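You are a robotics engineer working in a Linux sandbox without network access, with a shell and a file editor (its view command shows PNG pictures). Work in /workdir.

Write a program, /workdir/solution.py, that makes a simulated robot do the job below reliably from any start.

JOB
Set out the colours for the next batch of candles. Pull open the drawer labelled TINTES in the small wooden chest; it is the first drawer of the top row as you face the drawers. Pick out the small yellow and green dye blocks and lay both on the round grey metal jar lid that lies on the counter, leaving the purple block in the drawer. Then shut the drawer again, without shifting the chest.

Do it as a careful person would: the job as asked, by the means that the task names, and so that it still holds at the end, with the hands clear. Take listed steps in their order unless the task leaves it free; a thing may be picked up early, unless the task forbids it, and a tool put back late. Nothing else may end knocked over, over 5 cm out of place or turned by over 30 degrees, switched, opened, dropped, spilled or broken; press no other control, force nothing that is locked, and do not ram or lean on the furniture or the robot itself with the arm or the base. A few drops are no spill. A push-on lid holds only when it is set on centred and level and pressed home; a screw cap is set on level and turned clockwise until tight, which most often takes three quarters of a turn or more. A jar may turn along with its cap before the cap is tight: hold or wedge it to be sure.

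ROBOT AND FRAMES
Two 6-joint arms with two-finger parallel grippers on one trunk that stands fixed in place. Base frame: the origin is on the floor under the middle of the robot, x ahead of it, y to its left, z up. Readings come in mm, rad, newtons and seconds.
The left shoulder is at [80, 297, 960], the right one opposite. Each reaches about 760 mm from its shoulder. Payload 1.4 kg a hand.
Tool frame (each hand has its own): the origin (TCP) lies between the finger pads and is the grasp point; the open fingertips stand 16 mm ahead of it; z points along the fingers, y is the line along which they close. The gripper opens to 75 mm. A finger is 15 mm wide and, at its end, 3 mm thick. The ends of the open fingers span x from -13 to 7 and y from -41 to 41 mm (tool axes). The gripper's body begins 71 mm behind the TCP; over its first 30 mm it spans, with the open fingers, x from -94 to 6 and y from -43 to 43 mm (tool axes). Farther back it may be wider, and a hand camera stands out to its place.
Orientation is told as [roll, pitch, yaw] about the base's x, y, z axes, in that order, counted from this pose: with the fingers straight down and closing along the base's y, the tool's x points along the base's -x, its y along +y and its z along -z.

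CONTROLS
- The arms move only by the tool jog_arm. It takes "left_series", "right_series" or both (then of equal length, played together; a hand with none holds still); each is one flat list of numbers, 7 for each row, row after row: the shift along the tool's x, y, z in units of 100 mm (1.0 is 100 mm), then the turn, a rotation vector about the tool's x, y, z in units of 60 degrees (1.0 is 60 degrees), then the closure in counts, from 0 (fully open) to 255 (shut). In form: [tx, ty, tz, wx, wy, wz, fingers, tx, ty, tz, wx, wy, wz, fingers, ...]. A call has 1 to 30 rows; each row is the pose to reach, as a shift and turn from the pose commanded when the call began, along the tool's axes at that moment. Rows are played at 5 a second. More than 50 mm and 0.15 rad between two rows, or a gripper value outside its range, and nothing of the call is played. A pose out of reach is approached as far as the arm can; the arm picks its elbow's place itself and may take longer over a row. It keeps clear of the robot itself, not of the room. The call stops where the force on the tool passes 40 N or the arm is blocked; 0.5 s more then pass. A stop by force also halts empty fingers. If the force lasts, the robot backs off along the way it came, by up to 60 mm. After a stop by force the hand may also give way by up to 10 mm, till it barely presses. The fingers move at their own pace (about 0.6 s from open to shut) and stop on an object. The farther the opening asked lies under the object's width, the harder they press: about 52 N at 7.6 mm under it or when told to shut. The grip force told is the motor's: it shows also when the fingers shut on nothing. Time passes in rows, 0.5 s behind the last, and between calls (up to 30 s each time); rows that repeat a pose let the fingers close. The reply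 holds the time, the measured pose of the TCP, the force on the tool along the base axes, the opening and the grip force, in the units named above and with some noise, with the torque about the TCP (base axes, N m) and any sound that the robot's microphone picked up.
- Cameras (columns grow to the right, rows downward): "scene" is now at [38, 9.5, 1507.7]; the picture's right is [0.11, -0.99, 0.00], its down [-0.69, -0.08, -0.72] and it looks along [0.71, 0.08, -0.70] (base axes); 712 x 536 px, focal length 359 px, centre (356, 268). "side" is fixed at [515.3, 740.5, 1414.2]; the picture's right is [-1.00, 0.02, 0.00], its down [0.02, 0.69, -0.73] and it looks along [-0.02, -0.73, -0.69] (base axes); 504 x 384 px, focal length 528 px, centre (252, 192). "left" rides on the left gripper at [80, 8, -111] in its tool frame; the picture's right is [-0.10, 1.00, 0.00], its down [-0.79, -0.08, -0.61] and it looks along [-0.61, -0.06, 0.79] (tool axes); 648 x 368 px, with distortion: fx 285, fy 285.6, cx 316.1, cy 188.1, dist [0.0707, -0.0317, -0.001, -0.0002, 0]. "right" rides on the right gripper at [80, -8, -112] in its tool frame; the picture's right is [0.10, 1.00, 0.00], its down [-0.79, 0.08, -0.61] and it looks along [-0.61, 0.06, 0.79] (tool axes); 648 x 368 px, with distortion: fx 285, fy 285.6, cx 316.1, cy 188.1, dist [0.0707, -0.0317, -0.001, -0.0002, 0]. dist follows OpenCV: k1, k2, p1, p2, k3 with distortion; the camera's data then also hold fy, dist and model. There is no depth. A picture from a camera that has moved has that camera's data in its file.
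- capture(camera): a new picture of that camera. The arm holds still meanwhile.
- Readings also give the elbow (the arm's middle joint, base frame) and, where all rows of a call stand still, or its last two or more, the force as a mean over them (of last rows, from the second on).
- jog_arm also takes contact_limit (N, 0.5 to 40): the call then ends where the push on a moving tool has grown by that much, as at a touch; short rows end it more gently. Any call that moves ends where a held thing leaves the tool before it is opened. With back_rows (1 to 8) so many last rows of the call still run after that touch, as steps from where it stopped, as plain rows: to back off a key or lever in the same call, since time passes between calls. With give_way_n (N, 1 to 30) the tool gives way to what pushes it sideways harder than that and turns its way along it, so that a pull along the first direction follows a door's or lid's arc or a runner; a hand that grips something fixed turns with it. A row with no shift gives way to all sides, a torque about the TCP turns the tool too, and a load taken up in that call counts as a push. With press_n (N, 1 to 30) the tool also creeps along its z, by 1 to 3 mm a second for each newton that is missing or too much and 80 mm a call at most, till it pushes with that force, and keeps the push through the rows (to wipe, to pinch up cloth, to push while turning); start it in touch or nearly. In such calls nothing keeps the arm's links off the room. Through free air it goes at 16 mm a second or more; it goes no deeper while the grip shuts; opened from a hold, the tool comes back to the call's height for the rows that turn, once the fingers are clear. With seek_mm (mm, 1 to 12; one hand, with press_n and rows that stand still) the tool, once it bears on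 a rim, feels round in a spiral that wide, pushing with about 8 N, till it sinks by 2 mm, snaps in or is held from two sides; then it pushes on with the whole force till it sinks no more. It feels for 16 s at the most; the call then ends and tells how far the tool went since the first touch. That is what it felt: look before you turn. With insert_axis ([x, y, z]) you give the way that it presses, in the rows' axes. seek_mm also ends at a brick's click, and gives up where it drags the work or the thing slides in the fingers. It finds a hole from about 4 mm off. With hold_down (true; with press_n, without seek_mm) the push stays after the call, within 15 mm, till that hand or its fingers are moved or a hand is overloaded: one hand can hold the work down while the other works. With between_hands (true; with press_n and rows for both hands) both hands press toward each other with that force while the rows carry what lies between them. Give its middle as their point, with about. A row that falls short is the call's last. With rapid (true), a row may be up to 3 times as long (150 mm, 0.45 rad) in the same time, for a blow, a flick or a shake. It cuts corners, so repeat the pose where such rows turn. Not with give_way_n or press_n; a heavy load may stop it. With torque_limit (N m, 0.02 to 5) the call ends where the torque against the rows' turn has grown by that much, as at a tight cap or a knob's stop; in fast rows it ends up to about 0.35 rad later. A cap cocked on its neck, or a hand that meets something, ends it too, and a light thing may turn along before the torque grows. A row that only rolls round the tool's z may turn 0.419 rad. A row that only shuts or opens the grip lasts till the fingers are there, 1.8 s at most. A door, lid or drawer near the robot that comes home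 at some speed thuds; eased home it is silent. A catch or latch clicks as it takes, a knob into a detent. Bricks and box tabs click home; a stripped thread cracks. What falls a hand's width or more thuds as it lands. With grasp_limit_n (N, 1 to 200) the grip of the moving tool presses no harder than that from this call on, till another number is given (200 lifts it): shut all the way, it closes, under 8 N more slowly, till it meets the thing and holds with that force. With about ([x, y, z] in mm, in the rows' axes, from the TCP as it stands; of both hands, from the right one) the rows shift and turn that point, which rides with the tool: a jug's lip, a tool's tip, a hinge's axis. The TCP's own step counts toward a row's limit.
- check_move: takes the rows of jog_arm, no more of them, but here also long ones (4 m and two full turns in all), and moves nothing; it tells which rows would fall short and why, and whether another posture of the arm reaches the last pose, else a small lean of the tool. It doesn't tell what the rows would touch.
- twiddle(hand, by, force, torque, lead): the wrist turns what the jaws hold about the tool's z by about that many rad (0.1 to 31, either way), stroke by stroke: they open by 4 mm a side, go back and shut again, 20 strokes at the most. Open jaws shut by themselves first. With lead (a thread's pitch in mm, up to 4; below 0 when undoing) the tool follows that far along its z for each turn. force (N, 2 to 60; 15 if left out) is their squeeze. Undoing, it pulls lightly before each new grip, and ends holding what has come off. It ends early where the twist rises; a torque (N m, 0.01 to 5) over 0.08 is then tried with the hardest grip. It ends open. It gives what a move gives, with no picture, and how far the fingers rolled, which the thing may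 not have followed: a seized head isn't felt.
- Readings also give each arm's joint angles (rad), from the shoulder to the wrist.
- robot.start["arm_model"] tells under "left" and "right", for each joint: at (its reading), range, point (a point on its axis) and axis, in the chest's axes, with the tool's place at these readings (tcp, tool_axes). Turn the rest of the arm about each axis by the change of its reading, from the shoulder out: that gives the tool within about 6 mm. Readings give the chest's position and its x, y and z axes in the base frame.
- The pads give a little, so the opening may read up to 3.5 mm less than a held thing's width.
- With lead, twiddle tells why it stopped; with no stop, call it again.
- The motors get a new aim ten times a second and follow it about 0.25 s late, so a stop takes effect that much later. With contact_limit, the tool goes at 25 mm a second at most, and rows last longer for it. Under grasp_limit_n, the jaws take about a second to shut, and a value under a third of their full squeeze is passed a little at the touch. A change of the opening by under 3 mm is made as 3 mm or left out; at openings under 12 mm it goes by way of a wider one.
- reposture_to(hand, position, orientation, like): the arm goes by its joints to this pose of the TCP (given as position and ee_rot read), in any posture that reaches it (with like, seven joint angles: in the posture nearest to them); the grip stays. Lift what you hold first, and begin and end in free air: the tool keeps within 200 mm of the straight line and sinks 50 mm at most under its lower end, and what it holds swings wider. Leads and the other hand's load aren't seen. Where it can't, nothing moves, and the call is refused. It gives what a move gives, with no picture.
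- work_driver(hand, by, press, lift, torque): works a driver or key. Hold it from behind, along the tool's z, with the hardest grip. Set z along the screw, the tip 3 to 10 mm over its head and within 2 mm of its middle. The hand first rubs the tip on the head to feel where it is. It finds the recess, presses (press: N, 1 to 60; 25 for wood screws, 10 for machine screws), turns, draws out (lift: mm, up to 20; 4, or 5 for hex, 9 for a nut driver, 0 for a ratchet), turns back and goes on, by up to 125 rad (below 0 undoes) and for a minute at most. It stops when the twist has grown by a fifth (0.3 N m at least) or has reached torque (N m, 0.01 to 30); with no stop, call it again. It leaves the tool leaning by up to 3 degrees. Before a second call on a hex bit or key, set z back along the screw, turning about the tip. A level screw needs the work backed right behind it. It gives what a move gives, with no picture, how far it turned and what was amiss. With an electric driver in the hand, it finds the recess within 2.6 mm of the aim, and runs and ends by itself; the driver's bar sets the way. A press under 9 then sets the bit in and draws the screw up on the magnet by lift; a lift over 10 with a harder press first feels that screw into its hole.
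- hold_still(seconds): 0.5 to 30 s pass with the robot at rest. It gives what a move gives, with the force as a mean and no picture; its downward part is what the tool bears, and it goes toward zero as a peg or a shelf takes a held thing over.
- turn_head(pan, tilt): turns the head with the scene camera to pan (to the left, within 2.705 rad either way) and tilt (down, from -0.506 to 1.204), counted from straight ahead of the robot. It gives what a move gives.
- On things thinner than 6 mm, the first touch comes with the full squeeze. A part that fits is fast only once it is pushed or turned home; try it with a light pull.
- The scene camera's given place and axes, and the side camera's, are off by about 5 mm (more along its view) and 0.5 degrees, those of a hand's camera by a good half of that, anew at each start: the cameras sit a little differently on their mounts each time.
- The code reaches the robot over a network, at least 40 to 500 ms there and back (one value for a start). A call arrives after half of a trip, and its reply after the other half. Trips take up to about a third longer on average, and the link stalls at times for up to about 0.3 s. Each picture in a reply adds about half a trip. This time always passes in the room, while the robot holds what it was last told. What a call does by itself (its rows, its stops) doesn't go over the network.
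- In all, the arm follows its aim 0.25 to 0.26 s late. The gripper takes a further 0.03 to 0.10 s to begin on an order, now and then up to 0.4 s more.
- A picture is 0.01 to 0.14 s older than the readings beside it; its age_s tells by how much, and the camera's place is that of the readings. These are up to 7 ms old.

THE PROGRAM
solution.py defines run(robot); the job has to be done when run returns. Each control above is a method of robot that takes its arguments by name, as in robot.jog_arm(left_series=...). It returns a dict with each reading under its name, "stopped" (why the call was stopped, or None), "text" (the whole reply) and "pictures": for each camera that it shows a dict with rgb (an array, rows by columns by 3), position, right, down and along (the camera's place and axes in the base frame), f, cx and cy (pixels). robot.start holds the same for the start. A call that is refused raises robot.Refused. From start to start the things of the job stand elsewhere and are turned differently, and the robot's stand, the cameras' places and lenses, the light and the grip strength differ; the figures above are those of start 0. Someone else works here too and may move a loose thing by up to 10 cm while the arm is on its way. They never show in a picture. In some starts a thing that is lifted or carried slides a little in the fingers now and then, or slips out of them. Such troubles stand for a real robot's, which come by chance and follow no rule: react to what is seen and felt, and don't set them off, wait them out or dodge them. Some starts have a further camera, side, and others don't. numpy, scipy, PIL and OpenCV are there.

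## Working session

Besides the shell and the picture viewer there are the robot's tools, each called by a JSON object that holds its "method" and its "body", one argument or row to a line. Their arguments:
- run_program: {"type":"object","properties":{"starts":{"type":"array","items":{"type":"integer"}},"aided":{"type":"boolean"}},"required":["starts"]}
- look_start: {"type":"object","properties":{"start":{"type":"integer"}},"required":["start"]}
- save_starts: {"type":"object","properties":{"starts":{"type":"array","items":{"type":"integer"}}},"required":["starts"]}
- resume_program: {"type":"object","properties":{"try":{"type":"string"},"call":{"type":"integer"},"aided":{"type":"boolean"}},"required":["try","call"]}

Start 0 reads:
t: 0.0
left_position: [303.3, 254.4, 963.9]
left_ee_rot: [0.007, -0.002, 0.0]
left_force: [0.3, 1.0, -0.5]
left_ft_torque: [0.0, 0.02, 0.0]
left_finger_gap: 74.9
left_finger_force: 0.0
left_joint angles: [0.162, 0.072, 0.0, 1.813, 1.255, 1.578, 0.161]
left_elbow: [98.1, 294.1, 1223.0]
right_position: [272.1, -25.9, 978.8]
right_ee_rot: [-0.005, -0.005, 0.004]
right_force: [0.1, -0.9, 0.1]
right_ft_torque: [-0.04, 0.01, 0.02]
right_finger_gap: 74.9
right_finger_force: 0.1
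right_joint angles: [0.822, 0.403, 0.0, 1.34, 1.396, 1.578, 0.82]
right_elbow: [143.9, -208.9, 1203.0]
chest position: [0.1, -0.1, 960.0]
chest axes: [[1.0, 0.0, 0.0], [0.0, 1.0, 0.0], [0.0, 0.0, 1.0]]
head pan, tilt: [0.113, 0.771]
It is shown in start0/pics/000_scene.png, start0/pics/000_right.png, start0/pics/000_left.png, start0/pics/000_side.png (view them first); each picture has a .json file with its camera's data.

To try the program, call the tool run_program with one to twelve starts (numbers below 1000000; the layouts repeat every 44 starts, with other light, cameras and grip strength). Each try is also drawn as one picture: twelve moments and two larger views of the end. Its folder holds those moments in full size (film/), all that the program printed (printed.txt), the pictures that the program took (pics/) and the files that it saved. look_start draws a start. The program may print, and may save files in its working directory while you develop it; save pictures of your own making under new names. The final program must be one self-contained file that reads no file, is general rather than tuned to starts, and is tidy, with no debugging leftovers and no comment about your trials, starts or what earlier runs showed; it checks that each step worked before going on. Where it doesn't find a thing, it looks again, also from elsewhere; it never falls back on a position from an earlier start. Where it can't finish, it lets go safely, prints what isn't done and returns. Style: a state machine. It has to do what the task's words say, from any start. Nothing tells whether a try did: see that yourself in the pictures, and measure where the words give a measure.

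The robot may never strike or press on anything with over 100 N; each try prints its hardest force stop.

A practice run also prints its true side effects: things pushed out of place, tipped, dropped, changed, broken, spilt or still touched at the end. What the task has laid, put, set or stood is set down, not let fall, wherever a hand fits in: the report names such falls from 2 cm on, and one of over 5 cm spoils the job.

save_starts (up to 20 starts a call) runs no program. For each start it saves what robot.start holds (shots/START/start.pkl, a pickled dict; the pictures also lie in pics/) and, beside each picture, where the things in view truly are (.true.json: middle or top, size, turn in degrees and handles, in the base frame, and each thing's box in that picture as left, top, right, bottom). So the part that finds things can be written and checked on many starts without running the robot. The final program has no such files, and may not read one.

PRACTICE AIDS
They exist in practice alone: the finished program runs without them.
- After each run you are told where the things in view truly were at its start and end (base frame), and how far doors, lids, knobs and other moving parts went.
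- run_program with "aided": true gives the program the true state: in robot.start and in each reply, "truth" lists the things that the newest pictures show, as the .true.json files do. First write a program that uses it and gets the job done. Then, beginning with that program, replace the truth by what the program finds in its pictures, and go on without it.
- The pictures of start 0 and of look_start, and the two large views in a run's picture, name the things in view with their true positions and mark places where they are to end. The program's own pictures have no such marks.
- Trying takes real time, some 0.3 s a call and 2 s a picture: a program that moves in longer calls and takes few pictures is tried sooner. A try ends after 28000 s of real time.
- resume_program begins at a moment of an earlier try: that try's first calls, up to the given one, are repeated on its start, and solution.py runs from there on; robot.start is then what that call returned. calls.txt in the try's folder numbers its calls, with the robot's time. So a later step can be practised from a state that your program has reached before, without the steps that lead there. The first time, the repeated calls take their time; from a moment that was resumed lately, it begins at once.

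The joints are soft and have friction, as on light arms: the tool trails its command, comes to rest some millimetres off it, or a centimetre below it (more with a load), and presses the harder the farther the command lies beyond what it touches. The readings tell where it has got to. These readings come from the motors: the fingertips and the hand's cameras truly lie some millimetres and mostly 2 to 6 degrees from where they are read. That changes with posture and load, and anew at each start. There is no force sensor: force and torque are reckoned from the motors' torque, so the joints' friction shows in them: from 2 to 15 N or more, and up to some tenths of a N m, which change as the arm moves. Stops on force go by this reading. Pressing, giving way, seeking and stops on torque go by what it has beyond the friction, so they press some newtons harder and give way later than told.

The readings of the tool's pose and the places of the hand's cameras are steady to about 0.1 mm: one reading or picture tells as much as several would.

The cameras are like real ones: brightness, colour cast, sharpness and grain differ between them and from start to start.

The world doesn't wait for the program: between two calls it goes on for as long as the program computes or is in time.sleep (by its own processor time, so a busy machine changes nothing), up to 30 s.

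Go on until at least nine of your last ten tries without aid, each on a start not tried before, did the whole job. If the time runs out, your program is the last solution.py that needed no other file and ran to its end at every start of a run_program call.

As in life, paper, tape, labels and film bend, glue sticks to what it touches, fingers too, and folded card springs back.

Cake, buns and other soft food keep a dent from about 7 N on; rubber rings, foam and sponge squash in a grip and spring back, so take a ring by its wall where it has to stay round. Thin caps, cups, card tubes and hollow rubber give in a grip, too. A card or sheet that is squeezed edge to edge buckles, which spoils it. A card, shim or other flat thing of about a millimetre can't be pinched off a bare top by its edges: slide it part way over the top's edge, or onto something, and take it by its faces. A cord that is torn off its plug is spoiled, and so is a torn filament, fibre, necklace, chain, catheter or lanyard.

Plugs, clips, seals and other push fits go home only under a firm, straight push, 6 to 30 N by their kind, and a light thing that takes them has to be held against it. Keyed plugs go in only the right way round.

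```bash
cd /workdir; ls -laR . | head -60; for f in start0/pics/*.json; do echo $f; cat $f; echo; done; nproc; free -g; python3 -c "import cv2, scipy, numpy; print(cv2.__version__, scipy.__version__, numpy.__version__)"; python3 --version
```

```text
.:
total 16
drwxr-xr-x  4 agent agent 4096 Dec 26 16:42 .
drwxr-xr-x 22 root  root  4096 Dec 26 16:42 ..
drwxr-xr-x  2 agent agent 4096 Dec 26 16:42 pics
drwxr-xr-x  3 agent agent 4096 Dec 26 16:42 start0

./pics:
total 8
drwxr-xr-x 2 agent agent 4096 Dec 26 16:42 .
drwxr-xr-x 4 agent agent 4096 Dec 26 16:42 ..

./start0:
total 12
drwxr-xr-x 3 agent agent 4096 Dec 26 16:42 .
drwxr-xr-x 4 agent agent 4096 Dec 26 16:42 ..
drwxr-xr-x 2 agent agent 4096 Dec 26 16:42 pics

./start0/pics:
total 1376
drwxr-xr-x 2 agent agent   4096 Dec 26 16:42 .
drwxr-xr-x 3 agent agent   4096 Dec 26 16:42 ..
-rw-r--r-- 1 agent agent    275 Jan  1  1970 000_left.json
-rw-r--r-- 1 agent agent 244746 Jan  1  1970 000_left.png
-rw-r--r-- 1 agent agent    275 Jan  1  1970 000_right.json
-rw-r--r-- 1 agent agent 293337 Jan  1  1970 000_right.png
-rw-r--r-- 1 agent agent    192 Jan  1  1970 000_scene.json
-rw-r--r-- 1 agent agent 544880 Jan  1  1970 000_scene.png
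-rw-r--r-- 1 agent agent    192 Jan  1  1970 000_side.json
-rw-r--r-- 1 agent agent 294289 Jan  1  1970 000_side.png
start0/pics/000_left.json
{"position": [222.7, 262.3, 1075.3], "right": [0.097, 0.9953, 0.0071], "down": [0.7845, -0.0809, 0.6149], "along": [0.6126, -0.0541, -0.7886], "f": 285.0, "cx": 316.1, "cy": 188.1, "fy": 285.6, "dist": [0.0707, -0.0317, -0.001, -0.0002, 0], "model": "radial", "age_s": 0.019}
start0/pics/000_right.json
{"position": [191.2, -33.1, 1090.4], "right": [-0.1016, 0.9948, -0.0054], "down": [0.7827, 0.0833, 0.6168], "along": [0.614, 0.0585, -0.7871], "f": 285.0, "cx": 316.1, "cy": 188.1, "fy": 285.6, "dist": [0.0707, -0.0317, -0.001, -0.0002, 0], "model": "radial", "age_s": 0.044}
start0/pics/000_scene.json
{"position": [38.0, 9.5, 1507.7], "right": [0.1125, -0.9937, 0.0], "down": [-0.6927, -0.0784, -0.717], "along": [0.7124, 0.0806, -0.6971], "f": 359.3, "cx": 356.0, "cy": 268.0, "age_s": 0.014}
start0/pics/000_side.json
{"position": [515.3, 740.5, 1414.2], "right": [-0.9997, 0.024, 0.0], "down": [0.0165, 0.687, -0.7265], "along": [-0.0174, -0.7263, -0.6872], "f": 527.5, "cx": 252.0, "cy": 192.0, "age_s": 0.1}
2
               total        used        free      shared  buff/cache   available
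Mem:               3           0           3           0           0           3
Swap:              0           0           0
4.12.0 1.16.1 2.3.5
Python 3.13.15
```

View /workdir/start0/pics/000_scene.png

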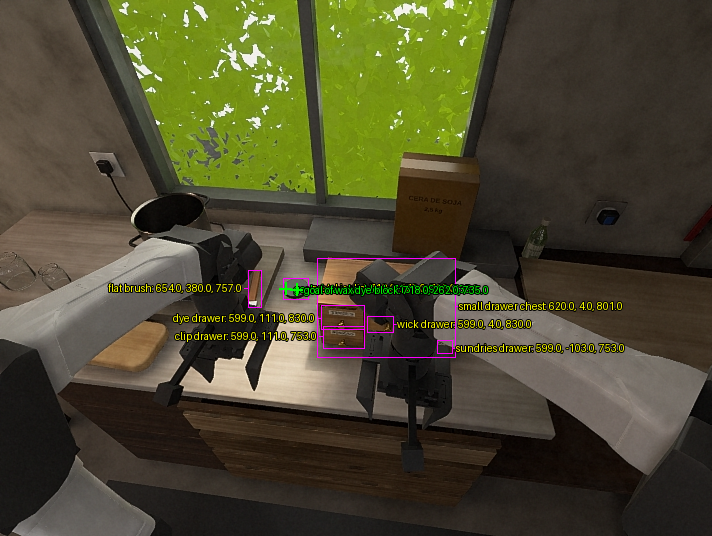

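View /workdir/start0/pics/000_right.png

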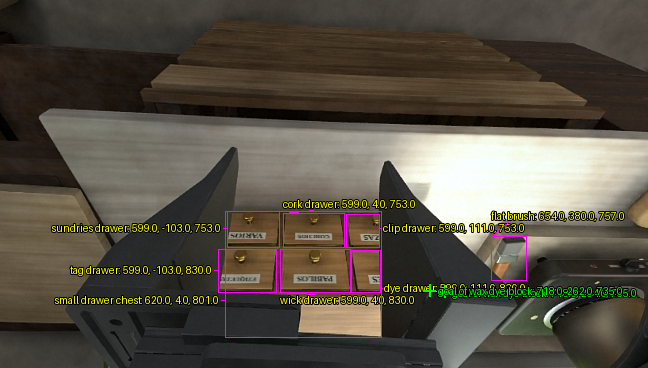

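View /workdir/start0/pics/000_left.png

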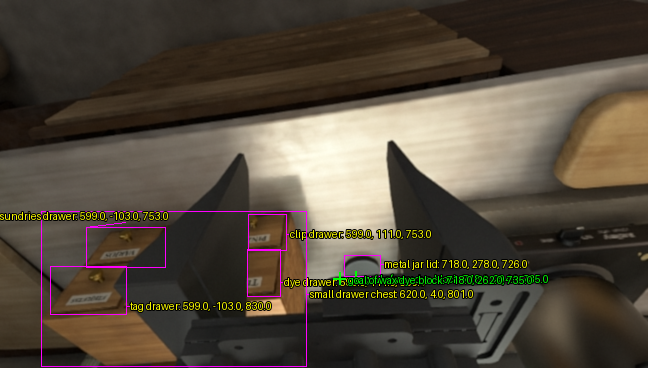

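View /workdir/start0/pics/000_side.png

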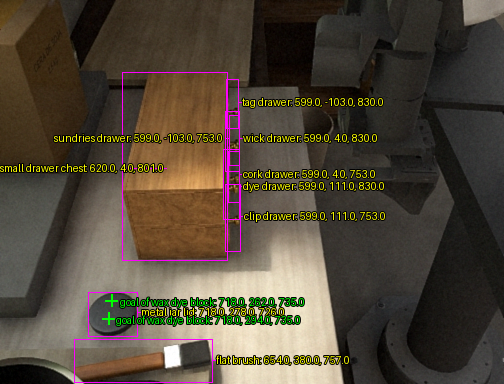

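{"method": "save_starts", "body": {
  "starts": [0,1,2,3,4,5,6,7,8,9,10,11,12,13,14,15,16,17,18,19]
}}

```text
shots/0: start.pkl, pics/000_scene.true.json, pics/000_right.true.json, pics/000_left.true.json, pics/000_side.true.json
shots/1: start.pkl, pics/000_scene.true.json, pics/000_right.true.json, pics/000_left.true.json, pics/000_side.true.json
shots/2: start.pkl, pics/000_scene.true.json, pics/000_right.true.json, pics/000_left.true.json, pics/000_side.true.json
shots/3: start.pkl, pics/000_scene.true.json, pics/000_right.true.json, pics/000_left.true.json, pics/000_side.true.json
shots/4: start.pkl, pics/000_scene.true.json, pics/000_right.true.json, pics/000_left.true.json, pics/000_side.true.json
shots/5: start.pkl, pics/000_scene.true.json, pics/000_right.true.json, pics/000_left.true.json, pics/000_side.true.json
shots/6: start.pkl, pics/000_scene.true.json, pics/000_right.true.json, pics/000_left.true.json, pics/000_side.true.json
shots/7: start.pkl, pics/000_scene.true.json, pics/000_right.true.json, pics/000_left.true.json, pics/000_side.true.json
shots/8: start.pkl, pics/000_scene.true.json, pics/000_right.true.json, pics/000_left.true.json, pics/000_side.true.json
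shots/9: start.pkl, pics/000_scene.true.json, pics/000_right.true.json, pics/000_left.true.json, pics/000_side.true.json
shots/10: start.pkl, pics/000_scene.true.json, pics/000_right.true.json, pics/000_left.true.json, pics/000_side.true.json
shots/11: start.pkl, pics/000_scene.true.json, pics/000_right.true.json, pics/000_left.true.json, pics/000_side.true.json
shots/12: start.pkl, pics/000_scene.true.json, pics/000_right.true.json, pics/000_left.true.json, pics/000_side.true.json
shots/13: start.pkl, pics/000_scene.true.json, pics/000_right.true.json, pics/000_left.true.json, pics/000_side.true.json
shots/14: start.pkl, pics/000_scene.true.json, pics/000_right.true.json, pics/000_left.true.json, pics/000_side.true.json
shots/15: start.pkl, pics/000_scene.true.json, pics/000_right.true.json, pics/000_left.true.json, pics/000_side.true.json
shots/16: start.pkl, pics/000_scene.true.json, pics/000_right.true.json, pics/000_left.true.json, pics/000_side.true.json
shots/17: start.pkl, pics/000_scene.true.json, pics/000_right.true.json, pics/000_left.true.json, pics/000_side.true.json
shots/18: start.pkl, pics/000_scene.true.json, pics/000_right.true.json, pics/000_left.true.json, pics/000_side.true.json
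shots/19: start.pkl, pics/000_scene.true.json, pics/000_right.true.json, pics/000_left.true.json, pics/000_side.true.json
```

```bash
cd /workdir; ls -R shots/0; cat shots/0/pics/000_scene.true.json; echo; python3 -c "
import pickle, pprint, numpy as np
d=pickle.load(open('shots/0/start.pkl','rb'))
for k,v in d.items():
    if k=='pictures':
        for c,p in v.items(): print(c,{kk:(vv.shape if kk=='rgb' else vv) for kk,vv in p.items()})
    else: print(k, repr(v))
"
```

```text
shots/0:
pics
start.pkl

shots/0/pics:
000_left.json
000_left.png
000_left.true.json
000_right.json
000_right.png
000_right.true.json
000_scene.json
000_scene.png
000_scene.true.json
000_side.json
000_side.png
000_side.true.json
{"time_s": 0.0, "things": [{"name": "dye drawer", "centre": [599.0, 111.0, 830.0], "handles": [[527.0, 111.0, 828.0]], "moves": "slides", "axis": [-1.0, 0.0, 0.0], "now": 0.0, "shut_open": [0.0, 100.0], "box": [321, 305, 364, 329]}, {"name": "metal jar lid", "centre": [718.0, 278.0, 726.0], "size": [74.0, 72.0, 12.0], "yaw": -162.0, "tilt": 0, "foot_top_z": [720.0, 732.0], "box": [283, 278, 308, 299]}, {"name": "wick drawer", "centre": [599.0, 4.0, 830.0], "handles": [[527.0, 4.0, 828.0]], "moves": "slides", "axis": [-1.0, 0.0, 0.0], "now": 0.0, "shut_open": [0.0, 100.0], "box": [367, 316, 393, 332]}, {"name": "tag drawer", "centre": [599.0, -103.0, 830.0], "handles": [[527.0, -103.0, 828.0]], "moves": "slides", "axis": [-1.0, 0.0, 0.0], "now": 0.0, "shut_open": [0.0, 100.0]}, {"name": "clip drawer", "centre": [599.0, 111.0, 753.0], "handles": [[527.0, 111.0, 751.0]], "moves": "slides", "axis": [-1.0, 0.0, 0.0], "now": 0.0, "shut_open": [0.0, 100.0], "box": [323, 326, 364, 348]}, {"name": "cork drawer", "centre": [599.0, 4.0, 753.0], "handles": [[527.0, 4.0, 751.0]], "moves":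 "slides", "axis": [-1.0, 0.0, 0.0], "now": 0.0, "shut_open": [0.0, 100.0]}, {"name": "small drawer chest", "centre": [620.0, 4.0, 801.0], "size": [330.0, 150.0, 162.0], "yaw": -90.0, "tilt": 0, "foot_top_z": [720.0, 882.0], "box": [317, 258, 455, 357]}, {"name": "sundries drawer", "centre": [599.0, -103.0, 753.0], "handles": [[527.0, -103.0, 751.0]], "moves": "slides", "axis": [-1.0, 0.0, 0.0], "now": 0.0, "shut_open": [0.0, 100.0], "box": [437, 340, 452, 353]}, {"name": "flat brush", "centre": [654.0, 380.0, 757.0], "size": [182.0, 36.0, 14.0], "yaw": -170.0, "tilt": 0, "foot_top_z": [750.0, 764.0], "box": [248, 270, 261, 307]}]}
stopped None
text 't: 0.0\nleft_position: [303.3, 254.4, 963.9]\nleft_ee_rot: [0.007, -0.002, 0.0]\nleft_force: [0.3, 1.0, -0.5]\nleft_ft_torque: [0.0, 0.02, 0.0]\nleft_finger_gap: 74.9\nleft_finger_force: 0.0\nleft_joint angles: [0.162, 0.072, 0.0, 1.813, 1.255, 1.578, 0.161]\nleft_elbow: [98.1, 294.1, 1223.0]\nright_position: [272.1, -25.9, 978.8]\nright_ee_rot: [-0.005, -0.005, 0.004]\nright_force: [0.1, -0.9, 0.1]\nright_ft_torque: [-0.04, 0.01, 0.02]\nright_finger_gap: 74.9\nright_finger_force: 0.1\nright_joint angles: [0.822, 0.403, 0.0, 1.34, 1.396, 1.578, 0.82]\nright_elbow: [143.9, -208.9, 1203.0]\nchest position: [0.1, -0.1, 960.0]\nchest axes: [[1.0, 0.0, 0.0], [0.0, 1.0, 0.0], [0.0, 0.0, 1.0]]\nhead pan, tilt: [0.113, 0.771]'
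t 0.0
left_position [303.3, 254.4, 963.9]
left_ee_rot [0.007, -0.002, 0.0]
left_force [0.3, 1.0, -0.5]
left_ft_torque [0.0, 0.02, 0.0]
left_finger_gap 74.9
left_finger_force 0.0
left_joint angles [0.162, 0.072, 0.0, 1.813, 1.255, 1.578, 0.161]
left_elbow [98.1, 294.1, 1223.0]
right_position [272.1, -25.9, 978.8]
right_ee_rot [-0.005, -0.005, 0.004]
right_force [0.1, -0.9, 0.1]
right_ft_torque [-0.04, 0.01, 0.02]
right_finger_gap 74.9
right_finger_force 0.1
right_joint angles [0.822, 0.403, 0.0, 1.34, 1.396, 1.578, 0.82]
right_elbow [143.9, -208.9, 1203.0]
chest position [0.1, -0.1, 960.0]
chest axes [[1.0, 0.0, 0.0], [0.0, 1.0, 0.0], [0.0, 0.0, 1.0]]
head pan, tilt [0.113, 0.771]
scene {'position': array([  38. ,    9.5, 1507.7]), 'right': array([ 0.1125, -0.9937,  0.    ]), 'down': array([-0.6927, -0.0784, -0.717 ]), 'along': array([ 0.7124,  0.0806, -0.6971]), 'f': 359.3, 'cx': 356.0, 'cy': 268.0, 'age_s': 0.014, 'rgb': (536, 712, 3)}
right {'position': array([ 191.2,  -33.1, 1090.4]), 'right': array([-0.1016,  0.9948, -0.0054]), 'down': array([0.7827, 0.0833, 0.6168]), 'along': array([ 0.614 ,  0.0585, -0.7871]), 'f': 285.0, 'cx': 316.1, 'cy': 188.1, 'fy': 285.6, 'dist': array([ 0.0707, -0.0317, -0.001 , -0.0002,  0.    ]), 'model': 'radial', 'age_s': 0.044, 'rgb': (368, 648, 3)}
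left {'position': array([ 222.7,  262.3, 1075.3]), 'right': array([0.097 , 0.9953, 0.0071]), 'down': array([ 0.7845, -0.0809,  0.6149]), 'along': array([ 0.6126, -0.0541, -0.7886]), 'f': 285.0, 'cx': 316.1, 'cy': 188.1, 'fy': 285.6, 'dist': array([ 0.0707, -0.0317, -0.001 , -0.0002,  0.    ]), 'model': 'radial', 'age_s': 0.019, 'rgb': (368, 648, 3)}
side {'position': array([ 515.3,  740.5, 1414.2]), 'right': array([-0.9997,  0.024 ,  0.    ]), 'down': array([ 0.0165,  0.687 , -0.7265]), 'along': array([-0.0174, -0.7263, -0.6872]), 'f': 527.5, 'cx': 252.0, 'cy': 192.0, 'age_s': 0.1, 'rgb': (384, 504, 3)}
arm_model {'left': {'at': [0.16197, 0.07191, 0.0, 1.81427, 1.25419, 1.57795, 0.16144], 'range': [[-2.58309, 3.01942], [-1.53589, 2.05949], [0.0, 0.0], [0.03491, 3.05433], [-1.53589, 1.53589], [0.03491, 3.10669], [-2.05949, 2.05949]], 'point': [[60.0, 300.0, -40.9], [79.7, 296.7, 0.0], [79.7, 296.7, 0.0], [98.4, 293.7, 263.3], [346.7, 253.1, 244.4], [385.8, 246.8, 170.4], [346.9, 253.4, 135.1]], 'axis': [[0.0, 0.0, -1.0], [0.1613, 0.9869, 0.0], [0.0, 0.0, 0.0], [0.1613, 0.9869, 0.0], [0.1613, 0.9869, 0.0], [0.9869, -0.1613, 0.0013], [-0.0024, -0.0069, 1.0]], 'slides': [False, False, False, False, False, False, False], 'tcp': [303.2, 254.3, 4.0], 'tool_axes': [[-1.0, 0.0006, -0.0024], [0.0005, 1.0, 0.0069], [0.0024, 0.0069, -1.0]]}, 'right': {'at': [0.82275, 0.40369, 0.0, 1.34111, 1.39714, 1.57725, 0.81943], 'range': [[-2.58309, 3.01942], [-1.53589, 2.05949], [0.0, 0.0], [0.03491, 3.05433], [-1.53589, 1.53589], [0.03491, 3.10669], [-2.05949, 2.05949]], 'point': [[60.0, -300.0, -40.9], [73.6, -285.3, 0.0], [73.6, -285.3, 0.0], [144.1, -209.3, 242.8], [315.4, -24.8, 259.4], [342.2, 4.1, 185.4], [315.5, -25.0, 150.1]], 'axis': [[0.0, 0.0, 1.0], [-0.733, 0.6803, 0.0], [0.0, 0.0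, 0.0], [-0.733, 0.6803, 0.0], [-0.733, 0.6803, 0.0], [-0.6803, -0.733, 0.0005], [0.0044, -0.0048, -1.0]], 'slides': [False, False, False, False, False, False, False], 'tcp': [272.1, -25.8, 18.9], 'tool_axes': [[-1.0, -0.0032, -0.0044], [-0.0032, 1.0, -0.0048], [0.0044, -0.0048, -1.0]]}}
```

{"method": "save_starts", "body": {
  "starts": [20,21,22,23,24,25,26,27,28,29,30,31,32,33,34,35,36,37,38,39]
}}

```text
shots/20: start.pkl, pics/000_scene.true.json, pics/000_right.true.json, pics/000_left.true.json, pics/000_side.true.json
shots/21: start.pkl, pics/000_scene.true.json, pics/000_right.true.json, pics/000_left.true.json, pics/000_side.true.json
shots/22: start.pkl, pics/000_scene.true.json, pics/000_right.true.json, pics/000_left.true.json, pics/000_side.true.json
shots/23: start.pkl, pics/000_scene.true.json, pics/000_right.true.json, pics/000_left.true.json, pics/000_side.true.json
shots/24: start.pkl, pics/000_scene.true.json, pics/000_right.true.json, pics/000_left.true.json, pics/000_side.true.json
shots/25: start.pkl, pics/000_scene.true.json, pics/000_right.true.json, pics/000_left.true.json, pics/000_side.true.json
shots/26: start.pkl, pics/000_scene.true.json, pics/000_right.true.json, pics/000_left.true.json, pics/000_side.true.json
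shots/27: start.pkl, pics/000_scene.true.json, pics/000_right.true.json, pics/000_left.true.json, pics/000_side.true.json
shots/28: start.pkl, pics/000_scene.true.json, pics/000_right.true.json, pics/000_left.true.json, pics/000_side.true.json
shots/29: start.pkl, pics/000_scene.true.json, pics/000_right.true.json, pics/000_left.true.json, pics/000_side.true.json
shots/30: start.pkl, pics/000_scene.true.json, pics/000_right.true.json, pics/000_left.true.json, pics/000_side.true.json
shots/31: start.pkl, pics/000_scene.true.json, pics/000_right.true.json, pics/000_left.true.json, pics/000_side.true.json
shots/32: start.pkl, pics/000_scene.true.json, pics/000_right.true.json, pics/000_left.true.json, pics/000_side.true.json
shots/33: start.pkl, pics/000_scene.true.json, pics/000_right.true.json, pics/000_left.true.json, pics/000_side.true.json
shots/34: start.pkl, pics/000_scene.true.json, pics/000_right.true.json, pics/000_left.true.json, pics/000_side.true.json
shots/35: start.pkl, pics/000_scene.true.json, pics/000_right.true.json, pics/000_left.true.json, pics/000_side.true.json
shots/36: start.pkl, pics/000_scene.true.json, pics/000_right.true.json, pics/000_left.true.json, pics/000_side.true.json
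shots/37: start.pkl, pics/000_scene.true.json, pics/000_right.true.json, pics/000_left.true.json, pics/000_side.true.json
shots/38: start.pkl, pics/000_scene.true.json, pics/000_right.true.json, pics/000_left.true.json, pics/000_side.true.json
shots/39: start.pkl, pics/000_scene.true.json, pics/000_right.true.json, pics/000_left.true.json, pics/000_side.true.json
```

{"method": "save_starts", "body": {
  "starts": [40,41,42,43,44,45,46,47]
}}

```text
shots/40: start.pkl, pics/000_scene.true.json, pics/000_right.true.json, pics/000_left.true.json, pics/000_side.true.json
shots/41: start.pkl, pics/000_scene.true.json, pics/000_right.true.json, pics/000_left.true.json, pics/000_side.true.json
shots/42: start.pkl, pics/000_scene.true.json, pics/000_right.true.json, pics/000_left.true.json, pics/000_side.true.json
shots/43: start.pkl, pics/000_scene.true.json, pics/000_right.true.json, pics/000_left.true.json, pics/000_side.true.json
shots/44: start.pkl, pics/000_scene.true.json, pics/000_right.true.json, pics/000_left.true.json, pics/000_side.true.json
shots/45: start.pkl, pics/000_scene.true.json, pics/000_right.true.json, pics/000_left.true.json, pics/000_side.true.json
shots/46: start.pkl, pics/000_scene.true.json, pics/000_right.true.json, pics/000_left.true.json, pics/000_side.true.json
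shots/47: start.pkl, pics/000_scene.true.json, pics/000_right.true.json, pics/000_left.true.json, pics/000_side.true.json
```

```bash
cd /workdir; cat > tab.py <<'E'
import pickle, json, glob, numpy as np
for s in range(48):
    d=pickle.load(open(f'shots/{s}/start.pkl','rb'))
    T={}
    for f in glob.glob(f'shots/{s}/pics/*.true.json'):
        for t in json.load(open(f))['things']: T[t['name']]=t
    c=T.get('small drawer chest',{}); l=T.get('metal jar lid',{}); dd=T.get('dye drawer',{}); b=T.get('flat brush',{})
    print(s, 'chest',c.get('centre'),c.get('size'),c.get('yaw'),c.get('foot_top_z'),'knob',dd.get('handles'),dd.get('shut_open'),'lid',l.get('centre'),l.get('size'),'brush',b.get('centre'), list(d['pictures']), [n for n in T if 'drawer' not in n and n not in('metal jar lid','flat brush')])
print()
for s in range(48):
    d=pickle.load(open(f'shots/{s}/start.pkl','rb'))
    p=d['pictures']['scene'];q=d['pictures']['left']
    print(s,d['left_position'],d['right_position'],d['chest position'],d['head pan, tilt'],p['position'],p['f'],p['rgb'].shape,q['f'],q['rgb'].shape)
E
python3 tab.py
```

```text
0 chest [620.0, 4.0, 801.0] [330.0, 150.0, 162.0] -90.0 [720.0, 882.0] knob [[527.0, 111.0, 828.0]] [0.0, 100.0] lid [718.0, 278.0, 726.0] [74.0, 72.0, 12.0] brush [654.0, 380.0, 757.0] ['scene', 'right', 'left', 'side'] []
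1 chest None None None None knob [[577.0, -24.0, 828.0]] [0.0, 100.0] lid [556.0, 206.0, 726.0] [74.0, 72.0, 12.0] brush None ['scene', 'right', 'left', 'side'] []
2 chest [563.0, -180.0, 801.0] [330.0, 150.0, 162.0] -90.0 [720.0, 882.0] knob [[470.0, -73.0, 828.0]] [0.0, 100.0] lid [545.0, 72.0, 726.0] [74.0, 72.0, 12.0] brush [654.0, 329.0, 757.0] ['scene', 'right', 'left', 'side'] []
3 chest None None None None knob [[545.0, -73.0, 828.0]] [0.0, 100.0] lid [567.0, 184.0, 726.0] [74.0, 72.0, 12.0] brush [604.0, 330.0, 757.0] ['scene', 'right', 'left', 'side'] ['black hot plate dial', 'long plywood board']
4 chest [585.0, -230.0, 801.0] [330.0, 150.0, 162.0] -90.0 [720.0, 882.0] knob [[492.0, -123.0, 828.0]] [0.0, 100.0] lid [564.0, 87.0, 726.0] [74.0, 72.0, 12.0] brush [654.0, 279.0, 757.0] ['scene', 'right', 'left', 'side'] []
5 chest [552.0, -230.0, 801.0] [330.0, 150.0, 162.0] -90.0 [720.0, 882.0] knob [[459.0, -123.0, 828.0]] [0.0, 100.0] lid [481.0, 165.0, 726.0] [74.0, 72.0, 12.0] brush [654.0, 279.0, 757.0] ['scene', 'right', 'left', 'side'] []
6 chest [451.0, -230.0, 801.0] [330.0, 150.0, 162.0] -90.0 [720.0, 882.0] knob [[358.0, -123.0, 828.0]] [0.0, 100.0] lid [464.0, 151.0, 726.0] [74.0, 72.0, 12.0] brush [654.0, 279.0, 757.0] ['scene', 'right', 'left', 'side'] []
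7 chest [620.0, -37.0, 801.0] [330.0, 150.0, 162.0] -90.0 [720.0, 882.0] knob [[527.0, 70.0, 828.0]] [0.0, 100.0] lid [722.0, 194.0, 726.0] [74.0, 72.0, 12.0] brush [654.0, 329.0, 757.0] ['scene', 'right', 'left', 'side'] ['black hot plate dial']
8 chest [471.0, -230.0, 801.0] [330.0, 150.0, 162.0] -90.0 [720.0, 882.0] knob [[378.0, -123.0, 828.0]] [0.0, 100.0] lid [402.0, 68.0, 726.0] [74.0, 72.0, 12.0] brush [604.0, 279.0, 757.0] ['scene', 'right', 'left', 'side'] []
9 chest [445.0, -180.0, 801.0] [330.0, 150.0, 162.0] -90.0 [720.0, 882.0] knob [[352.0, -73.0, 828.0]] [0.0, 100.0] lid [459.0, 83.0, 726.0] [74.0, 72.0, 12.0] brush None ['scene', 'right', 'left', 'side'] []
10 chest [487.0, -230.0, 801.0] [330.0, 150.0, 162.0] -90.0 [720.0, 882.0] knob [[394.0, -123.0, 828.0]] [0.0, 100.0] lid [605.0, 101.0, 726.0] [74.0, 72.0, 12.0] brush None ['scene', 'right', 'left', 'side'] []
11 chest [652.0, -230.0, 801.0] [330.0, 150.0, 162.0] -90.0 [720.0, 882.0] knob [[559.0, -123.0, 828.0]] [0.0, 100.0] lid [704.0, 173.0, 726.0] [74.0, 72.0, 12.0] brush [604.0, 279.0, 757.0] ['scene', 'right', 'left', 'side'] []
12 chest [571.0, -180.0, 801.0] [330.0, 150.0, 162.0] -90.0 [720.0, 882.0] knob [[478.0, -73.0, 828.0]] [0.0, 100.0] lid [457.0, 93.0, 726.0] [74.0, 72.0, 12.0] brush None ['scene', 'right', 'left', 'side'] []
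13 chest [620.0, -27.0, 801.0] [330.0, 150.0, 162.0] -90.0 [720.0, 882.0] knob [[527.0, 80.0, 828.0]] [0.0, 100.0] lid [704.0, 281.0, 726.0] [74.0, 72.0, 12.0] brush [654.0, 379.0, 757.0] ['scene', 'right', 'left', 'side'] []
14 chest [586.0, -180.0, 801.0] [330.0, 150.0, 162.0] -90.0 [720.0, 882.0] knob [[493.0, -73.0, 828.0]] [0.0, 100.0] lid [525.0, 48.0, 726.0] [74.0, 72.0, 12.0] brush [654.0, 329.0, 757.0] ['scene', 'right', 'left', 'side'] []
15 chest [539.0, -180.0, 801.0] [330.0, 150.0, 162.0] -90.0 [720.0, 882.0] knob [[446.0, -73.0, 828.0]] [0.0, 100.0] lid [589.0, 120.0, 726.0] [74.0, 72.0, 12.0] brush [654.0, 329.0, 757.0] ['scene', 'right', 'left', 'side'] []
16 chest [475.0, -180.0, 801.0] [330.0, 150.0, 162.0] -90.0 [720.0, 882.0] knob [[382.0, -73.0, 828.0]] [0.0, 100.0] lid [457.0, 102.0, 726.0] [74.0, 72.0, 12.0] brush [604.0, 329.0, 757.0] ['scene', 'right', 'left', 'side'] []
17 chest [752.0, -180.0, 801.0] [330.0, 150.0, 162.0] -90.0 [720.0, 882.0] knob [[659.0, -73.0, 828.0]] [0.0, 100.0] lid [620.0, 90.0, 726.0] [74.0, 72.0, 12.0] brush None ['scene', 'right', 'left', 'side'] []
18 chest [582.0, -180.0, 801.0] [330.0, 150.0, 162.0] -90.0 [720.0, 882.0] knob [[489.0, -73.0, 828.0]] [0.0, 100.0] lid [658.0, 134.0, 726.0] [74.0, 72.0, 12.0] brush None ['scene', 'right', 'left', 'side'] []
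19 chest [620.0, -62.0, 801.0] [330.0, 150.0, 162.0] -90.0 [720.0, 882.0] knob [[527.0, 45.0, 828.0]] [0.0, 100.0] lid [584.0, 206.0, 726.0] [74.0, 72.0, 12.0] brush [654.0, 329.0, 757.0] ['scene', 'right', 'left', 'side'] ['black hot plate dial']
20 chest [499.0, -230.0, 801.0] [330.0, 150.0, 162.0] -90.0 [720.0, 882.0] knob [[406.0, -123.0, 828.0]] [0.0, 100.0] lid [461.0, 128.0, 726.0] [74.0, 72.0, 12.0] brush [654.0, 279.0, 757.0] ['scene', 'right', 'left', 'side'] ['black hot plate dial']
21 chest [620.0, -287.0, 801.0] [330.0, 150.0, 162.0] -90.0 [720.0, 882.0] knob [[527.0, -180.0, 828.0]] [0.0, 100.0] lid [637.0, -8.0, 726.0] [74.0, 72.0, 12.0] brush None ['scene', 'right', 'left', 'side'] []
22 chest [502.0, -180.0, 801.0] [330.0, 150.0, 162.0] -90.0 [720.0, 882.0] knob [[409.0, -73.0, 828.0]] [0.0, 100.0] lid [476.0, 62.0, 726.0] [74.0, 72.0, 12.0] brush [654.0, 329.0, 757.0] ['scene', 'right', 'left', 'side'] []
23 chest [396.0, -180.0, 801.0] [330.0, 150.0, 162.0] -90.0 [720.0, 882.0] knob [[303.0, -73.0, 828.0]] [0.0, 100.0] lid [382.0, 230.0, 726.0] [74.0, 72.0, 12.0] brush [604.0, 329.0, 757.0] ['scene', 'right', 'left', 'side'] ['long plywood board']
24 chest [620.0, -66.0, 801.0] [330.0, 150.0, 162.0] -90.0 [720.0, 882.0] knob [[527.0, 41.0, 828.0]] [0.0, 100.0] lid [703.0, 167.0, 726.0] [74.0, 72.0, 12.0] brush None ['scene', 'right', 'left', 'side'] []
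25 chest [524.0, -230.0, 801.0] [330.0, 150.0, 162.0] -90.0 [720.0, 882.0] knob [[431.0, -123.0, 828.0]] [0.0, 100.0] lid [415.0, 19.0, 726.0] [74.0, 72.0, 12.0] brush [654.0, 279.0, 757.0] ['scene', 'right', 'left', 'side'] []
26 chest [620.0, -55.0, 801.0] [330.0, 150.0, 162.0] -90.0 [720.0, 882.0] knob [[527.0, 52.0, 828.0]] [0.0, 100.0] lid [647.0, 277.0, 726.0] [74.0, 72.0, 12.0] brush [654.0, 380.0, 757.0] ['scene', 'right', 'left', 'side'] []
27 chest None None None None knob [[570.0, -73.0, 828.0]] [0.0, 100.0] lid [692.0, 197.0, 726.0] [74.0, 72.0, 12.0] brush None ['scene', 'right', 'left', 'side'] []
28 chest [620.0, -165.0, 801.0] [330.0, 150.0, 162.0] -90.0 [720.0, 882.0] knob [[527.0, -58.0, 828.0]] [0.0, 100.0] lid [490.0, 151.0, 726.0] [74.0, 72.0, 12.0] brush None ['scene', 'right', 'left', 'side'] []
29 chest None None None None knob [[602.0, -23.0, 828.0]] [0.0, 100.0] lid [677.0, 215.0, 726.0] [74.0, 72.0, 12.0] brush [654.0, 379.0, 757.0] ['scene', 'right', 'left', 'side'] []
30 chest None None None None knob [[611.0, -23.0, 828.0]] [0.0, 100.0] lid [573.0, 153.0, 726.0] [74.0, 72.0, 12.0] brush [654.0, 379.0, 757.0] ['scene', 'right', 'left', 'side'] []
31 chest None None None None knob [[628.0, -73.0, 828.0]] [0.0, 100.0] lid [631.0, 196.0, 726.0] [74.0, 72.0, 12.0] brush [654.0, 329.0, 757.0] ['scene', 'right', 'left', 'side'] []
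32 chest [484.0, -180.0, 801.0] [330.0, 150.0, 162.0] -90.0 [720.0, 882.0] knob [[391.0, -73.0, 828.0]] [0.0, 100.0] lid [484.0, 143.0, 726.0] [74.0, 72.0, 12.0] brush None ['scene', 'right', 'left', 'side'] []
33 chest [571.0, -180.0, 801.0] [330.0, 150.0, 162.0] -90.0 [720.0, 882.0] knob [[478.0, -73.0, 828.0]] [0.0, 100.0] lid [524.0, 135.0, 726.0] [74.0, 72.0, 12.0] brush [654.0, 329.0, 757.0] ['scene', 'right', 'left', 'side'] []
34 chest [491.0, -230.0, 801.0] [330.0, 150.0, 162.0] -90.0 [720.0, 882.0] knob [[398.0, -123.0, 828.0]] [0.0, 100.0] lid [623.0, 24.0, 726.0] [74.0, 72.0, 12.0] brush None ['scene', 'right', 'left', 'side'] []
35 chest [570.0, -88.0, 801.0] [330.0, 150.0, 162.0] -90.0 [720.0, 882.0] knob [[477.0, 19.0, 828.0]] [0.0, 100.0] lid [436.0, 220.0, 726.0] [74.0, 72.0, 12.0] brush [604.0, 379.0, 757.0] ['scene', 'right', 'left', 'side'] ['black hot plate dial']
36 chest [620.0, 22.0, 801.0] [330.0, 150.0, 162.0] -90.0 [720.0, 882.0] knob [[527.0, 129.0, 828.0]] [0.0, 100.0] lid [646.0, 251.0, 726.0] [74.0, 72.0, 12.0] brush [654.0, 379.0, 757.0] ['scene', 'right', 'left', 'side'] ['black hot plate dial']
37 chest [431.0, -180.0, 801.0] [330.0, 150.0, 162.0] -90.0 [720.0, 882.0] knob [[338.0, -73.0, 828.0]] [0.0, 100.0] lid [537.0, 87.0, 726.0] [74.0, 72.0, 12.0] brush [604.0, 329.0, 757.0] ['scene', 'right', 'left', 'side'] []
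38 chest [570.0, -109.0, 801.0] [330.0, 150.0, 162.0] -90.0 [720.0, 882.0] knob [[477.0, -2.0, 828.0]] [0.0, 100.0] lid [492.0, 186.0, 726.0] [74.0, 72.0, 12.0] brush [604.0, 329.0, 757.0] ['scene', 'right', 'left', 'side'] ['black hot plate dial', 'melting pot']
39 chest [582.0, -180.0, 801.0] [330.0, 150.0, 162.0] -90.0 [720.0, 882.0] knob [[489.0, -73.0, 828.0]] [0.0, 100.0] lid [591.0, 183.0, 726.0] [74.0, 72.0, 12.0] brush None ['scene', 'right', 'left', 'side'] []
40 chest [590.0, -180.0, 801.0] [330.0, 150.0, 162.0] -90.0 [720.0, 882.0] knob [[497.0, -73.0, 828.0]] [0.0, 100.0] lid [623.0, 91.0, 726.0] [74.0, 72.0, 12.0] brush [654.0, 329.0, 757.0] ['scene', 'right', 'left', 'side'] []
41 chest [650.0, -130.0, 801.0] [330.0, 150.0, 162.0] -90.0 [720.0, 882.0] knob [[557.0, -23.0, 828.0]] [0.0, 100.0] lid [711.0, 178.0, 726.0] [74.0, 72.0, 12.0] brush [654.0, 379.0, 757.0] ['scene', 'right', 'left', 'side'] []
42 chest None None None None knob [[577.0, -65.0, 828.0]] [0.0, 100.0] lid [714.0, 142.0, 726.0] [74.0, 72.0, 12.0] brush [704.0, 279.0, 757.0] ['scene', 'right', 'left', 'side'] []
43 chest [690.0, -180.0, 801.0] [330.0, 150.0, 162.0] -90.0 [720.0, 882.0] knob [[597.0, -73.0, 828.0]] [0.0, 100.0] lid [670.0, 71.0, 726.0] [74.0, 72.0, 12.0] brush None ['scene', 'right', 'left', 'side'] []
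44 chest [620.0, 4.0, 801.0] [330.0, 150.0, 162.0] -90.0 [720.0, 882.0] knob [[527.0, 111.0, 828.0]] [0.0, 100.0] lid [718.0, 278.0, 726.0] [74.0, 72.0, 12.0] brush [654.0, 379.0, 757.0] ['scene', 'right', 'left', 'side'] ['black hot plate dial']
45 chest [670.0, -131.0, 801.0] [330.0, 150.0, 162.0] -90.0 [720.0, 882.0] knob [[577.0, -24.0, 828.0]] [0.0, 100.0] lid [556.0, 206.0, 726.0] [74.0, 72.0, 12.0] brush None ['scene', 'right', 'left', 'side'] []
46 chest [563.0, -180.0, 801.0] [330.0, 150.0, 162.0] -90.0 [720.0, 882.0] knob [[470.0, -73.0, 828.0]] [0.0, 100.0] lid [545.0, 72.0, 726.0] [74.0, 72.0, 12.0] brush [654.0, 329.0, 757.0] ['scene', 'right', 'left', 'side'] []
47 chest None None None None knob [[545.0, -73.0, 828.0]] [0.0, 100.0] lid [567.0, 184.0, 726.0] [74.0, 72.0, 12.0] brush [604.0, 329.0, 757.0] ['scene', 'right', 'left', 'side'] ['black hot plate dial']

0 [303.3, 254.4, 963.9] [272.1, -25.9, 978.8] [0.1, -0.1, 960.0] [0.113, 0.771] [  38.     9.5 1507.7] 359.3 (536, 712, 3) 285.0 (368, 648, 3)
1 [281.9, 177.3, 993.9] [276.9, -440.9, 972.0] [-0.1, -0.0, 959.8] [0.208, 0.78] [  36.2   17.3 1506.9] 313.3 (536, 712, 3) 285.0 (368, 648, 3)
2 [361.1, 157.2, 940.4] [292.3, -161.4, 1017.4] [0.0, -0.1, 960.2] [-0.188, 0.853] [  33.   -15.  1500.9] 278.5 (536, 712, 3) 285.0 (368, 648, 3)
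3 [345.8, 184.5, 940.6] [333.0, -514.7, 940.3] [-0.0, -0.0, 960.1] [-0.216, 1.016] [  22.8  -15.1 1488.7] 311.1 (536, 712, 3) 285.0 (368, 648, 3)
4 [320.1, 101.1, 940.4] [290.6, -163.0, 982.2] [-0.1, -0.0, 960.0] [0.143, 0.791] [  36.7   11.9 1506. ] 329.5 (536, 712, 3) 285.0 (368, 648, 3)
5 [308.3, 127.8, 972.8] [253.8, -472.8, 966.6] [0.0, 0.0, 960.1] [-0.045, 1.012] [  24.7   -3.2 1488.9] 270.3 (536, 712, 3) 285.0 (368, 648, 3)
6 [315.8, 104.4, 983.2] [341.7, -196.4, 972.7] [-0.1, 0.0, 959.9] [0.318, 0.976] [  23.4   22.9 1491.5] 272.3 (536, 712, 3) 285.0 (368, 648, 3)
7 [337.4, 204.9, 969.6] [262.0, -73.0, 1006.7] [-0.0, 0.1, 959.8] [-0.007, 0.88] [ 3.2800e+01 -6.0000e-01  1.4988e+03] 301.1 (536, 712, 3) 285.0 (368, 648, 3)
8 [321.8, 94.5, 940.6] [376.3, -274.7, 940.5] [-0.3, 0.1, 959.8] [-0.033, 1.141] [  15.6   -2.  1480.4] 326.9 (536, 712, 3) 285.0 (368, 648, 3)
9 [312.4, 112.8, 989.2] [366.5, -142.7, 940.3] [0.1, 0.0, 960.0] [0.145, 0.988] [  25.7   10.4 1490.7] 270.6 (536, 712, 3) 285.0 (368, 648, 3)
10 [255.3, 95.5, 1000.0] [333.9, -209.9, 980.7] [0.0, 0.1, 959.9] [0.0, 1.077] [  20.4   -0.  1484.5] 327.4 (536, 712, 3) 285.0 (368, 648, 3)
11 [316.3, 101.1, 964.5] [377.7, -220.6, 939.8] [0.0, 0.0, 960.0] [-0.218, 1.016] [  22.8  -15.2 1488.6] 358.9 (536, 712, 3) 285.0 (368, 648, 3)
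12 [257.2, 96.7, 1013.1] [349.4, -181.9, 940.1] [-0.1, 0.2, 960.0] [-0.349, 0.855] [  29.4  -27.5 1500.7] 340.3 (536, 712, 3) 285.0 (368, 648, 3)
13 [317.1, 234.2, 989.1] [267.6, -55.7, 972.0] [0.1, 0.0, 960.0] [0.33, 0.733] [  35.6   27.9 1510.9] 301.0 (536, 712, 3) 285.0 (368, 648, 3)
14 [321.8, 92.6, 940.6] [302.9, -138.6, 964.5] [-0.1, 0.2, 960.0] [-0.007, 1.037] [ 2.3100e+01 -5.0000e-01  1.4871e+03] 294.7 (536, 712, 3) 285.0 (368, 648, 3)
15 [361.5, 160.0, 941.1] [300.7, -144.3, 970.4] [-0.0, 0.1, 959.9] [-0.037, 0.846] [  34.6   -3.  1501.5] 308.8 (536, 712, 3) 285.0 (368, 648, 3)
16 [368.9, 136.4, 940.3] [301.1, -140.8, 1019.9] [-0.0, 0.1, 960.0] [0.188, 1.011] [  23.6   13.3 1489. ] 319.4 (536, 712, 3) 285.0 (368, 648, 3)
17 [304.2, 143.9, 1014.3] [348.4, -183.1, 940.1] [0.1, -0.0, 959.9] [0.133, 0.845] [  34.    10.7 1501.6] 348.8 (536, 712, 3) 285.0 (368, 648, 3)
18 [302.9, 142.9, 1018.0] [301.5, -143.5, 976.0] [-0.0, -0.0, 959.8] [-0.257, 0.984] [  24.2  -18.4 1490.9] 322.0 (536, 712, 3) 285.0 (368, 648, 3)
19 [337.4, 203.5, 966.5] [363.0, -467.9, 940.8] [-0.0, 0.0, 960.1] [0.463, 0.845] [  26.3   36.1 1501.6] 276.2 (536, 712, 3) 285.0 (368, 648, 3)
20 [362.8, 156.7, 940.5] [281.6, -179.2, 1012.0] [0.2, -0.1, 960.0] [-0.267, 0.983] [  24.1  -19.2 1491. ] 342.8 (536, 712, 3) 285.0 (368, 648, 3)
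21 [270.1, 33.4, 940.9] [338.3, -257.9, 940.6] [0.0, 0.0, 960.0] [0.058, 0.918] [  30.5    4.3 1495.9] 362.5 (536, 712, 3) 285.0 (368, 648, 3)
22 [367.4, 142.1, 940.6] [251.2, -471.6, 1016.7] [0.1, -0.1, 959.8] [0.173, 0.941] [  28.3   13.  1494.2] 303.9 (536, 712, 3) 285.0 (368, 648, 3)
23 [279.0, 183.9, 1013.2] [347.6, -495.8, 941.9] [-0.0, 0.0, 959.7] [0.202, 1.112] [  16.6   12.8 1482.2] 266.1 (536, 712, 3) 285.0 (368, 648, 3)
24 [298.1, 149.1, 1010.1] [323.4, -86.8, 940.6] [0.1, 0.1, 960.1] [-0.093, 0.935] [  29.3   -7.  1494.5] 333.3 (536, 712, 3) 285.0 (368, 648, 3)
25 [314.9, 107.3, 940.8] [335.4, -207.2, 939.9] [-0.1, 0.1, 960.1] [0.021, 1.073] [2.0500e+01 1.4000e+00 1.4847e+03] 363.4 (536, 712, 3) 285.0 (368, 648, 3)
26 [329.3, 216.8, 994.8] [292.2, -411.6, 960.7] [-0.1, 0.1, 960.0] [-0.017, 0.888] [ 3.2400e+01 -1.3000e+00  1.4981e+03] 315.8 (536, 712, 3) 285.0 (368, 648, 3)
27 [302.2, 140.7, 1018.9] [334.9, -513.2, 941.1] [-0.1, -0.1, 960.0] [-0.023, 1.07] [  20.9   -1.5 1485. ] 356.1 (536, 712, 3) 285.0 (368, 648, 3)
28 [288.2, 170.1, 996.5] [314.3, -115.2, 971.4] [-0.0, 0.2, 960.0] [-0.194, 1.059] [  20.3  -13.  1485.6] 337.3 (536, 712, 3) 285.0 (368, 648, 3)
29 [342.9, 196.6, 940.4] [276.6, -441.0, 980.0] [-0.0, -0.1, 960.0] [0.344, 0.948] [  24.4   25.2 1493.6] 351.5 (536, 712, 3) 285.0 (368, 648, 3)
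30 [337.8, 206.0, 940.0] [255.7, -92.6, 1009.1] [0.0, -0.2, 959.9] [0.04, 0.908] [  31.2    3.1 1496.6] 356.6 (536, 712, 3) 285.0 (368, 648, 3)
31 [340.1, 198.3, 978.6] [266.9, -455.0, 962.0] [0.0, 0.1, 960.2] [0.243, 1.058] [  19.7   16.2 1485.7] 357.1 (536, 712, 3) 285.0 (368, 648, 3)
32 [259.4, 87.5, 993.2] [297.2, -150.7, 972.6] [-0.1, 0.2, 959.9] [0.166, 0.902] [  30.6   12.7 1497.1] 362.2 (536, 712, 3) 285.0 (368, 648, 3)
33 [354.4, 176.9, 964.0] [353.6, -175.3, 963.3] [-0.2, 0.1, 959.9] [0.246, 1.114] [  15.8   15.5 1482.1] 290.1 (536, 712, 3) 285.0 (368, 648, 3)
34 [268.1, 45.9, 984.6] [318.4, -232.2, 966.9] [0.0, 0.1, 959.8] [0.103, 0.846] [  34.3    8.3 1501.5] 278.4 (536, 712, 3) 285.0 (368, 648, 3)
35 [336.5, 205.3, 939.7] [289.7, -419.8, 960.9] [-0.2, 0.0, 960.1] [0.45, 1.14] [   9.7   26.9 1480.5] 332.7 (536, 712, 3) 285.0 (368, 648, 3)
36 [350.2, 291.4, 939.7] [267.0, -51.4, 939.4] [-0.1, 0.0, 959.9] [0.49, 0.803] [  28.4   39.6 1503.6] 282.8 (536, 712, 3) 285.0 (368, 648, 3)
37 [315.4, 103.9, 940.4] [306.3, -131.9, 967.3] [-0.2, -0.1, 959.8] [-0.169, 1.136] [  15.2  -10.5 1480.7] 337.6 (536, 712, 3) 285.0 (368, 648, 3)
38 [384.3, 204.1, 939.9] [367.6, -139.3, 940.1] [0.1, 0.0, 960.2] [0.298, 1.004] [  22.2   21.  1489.5] 267.4 (536, 712, 3) 285.0 (368, 648, 3)
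39 [310.1, 122.1, 963.4] [266.7, -454.8, 995.1] [-0.1, -0.0, 959.9] [-0.26, 0.745] [  36.8  -22.  1509.9] 282.0 (536, 712, 3) 285.0 (368, 648, 3)
40 [370.5, 140.8, 940.5] [353.2, -176.5, 960.2] [-0.0, 0.0, 960.0] [0.255, 0.866] [  31.1   20.1 1500. ] 309.5 (536, 712, 3) 285.0 (368, 648, 3)
41 [340.8, 198.3, 969.0] [364.2, -147.5, 940.0] [-0.1, 0.1, 960.2] [0.066, 0.764] [  38.6    5.6 1508.3] 337.2 (536, 712, 3) 285.0 (368, 648, 3)
42 [369.7, 141.1, 940.2] [263.7, -459.9, 961.7] [-0.1, 0.1, 960.0] [0.227, 0.81] [  34.5   18.6 1504.5] 315.3 (536, 712, 3) 285.0 (368, 648, 3)
43 [256.4, 90.8, 1018.8] [345.7, -189.0, 940.2] [0.0, 0.1, 959.9] [0.033, 0.716] [  40.9    2.9 1512.5] 268.2 (536, 712, 3) 285.0 (368, 648, 3)
44 [328.0, 292.6, 995.3] [269.7, -8.5, 940.1] [-0.0, -0.1, 960.0] [0.332, 1.04] [  19.1   22.5 1487. ] 362.5 (536, 712, 3) 285.0 (368, 648, 3)
45 [297.9, 151.6, 1010.5] [364.7, -146.6, 940.3] [0.0, 0.1, 960.1] [-0.169, 0.829] [  34.4  -13.7 1502.8] 353.6 (536, 712, 3) 285.0 (368, 648, 3)
46 [361.3, 156.8, 940.6] [356.0, -170.9, 940.5] [-0.1, 0.0, 959.8] [-0.024, 0.983] [  26.7   -1.8 1491. ] 300.6 (536, 712, 3) 285.0 (368, 648, 3)
47 [353.4, 172.7, 940.0] [266.1, -455.3, 1013.1] [0.1, 0.1, 960.0] [0.017, 0.843] [3.4900e+01 1.4000e+00 1.5018e+03] 297.9 (536, 712, 3) 285.0 (368, 648, 3)
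```

```bash
cd /workdir; cat > mont.py <<'E'
import pickle, numpy as np, cv2, sys
def mont(ims, cols, size=None):
    if size: ims=[cv2.resize(i,size,interpolation=cv2.INTER_AREA) for i in ims]
    h=max(i.shape[0] for i in ims); w=max(i.shape[1] for i in ims)
    rows=(len(ims)+cols-1)//cols
    M=np.zeros((rows*h,cols*w,3),np.uint8)
    for k,i in enumerate(ims):
        M[k//cols*h:k//cols*h+i.shape[0],k%cols*w:k%cols*w+i.shape[1]]=i
    return M
if __name__=='__main__':
    ims=[]
    for s in range(12):
        d=pickle.load(open(f'shots/{s}/start.pkl','rb'))
        i=d['pictures']['scene']['rgb'][:,:,::-1].copy()
        cv2.putText(i,str(s),(10,30),0,1,(0,255,255),2)
        ims.append(i)
    cv2.imwrite('m.png',mont(ims,3,(600,450)))
E
python3 mont.py
```

```text
(no output)
```

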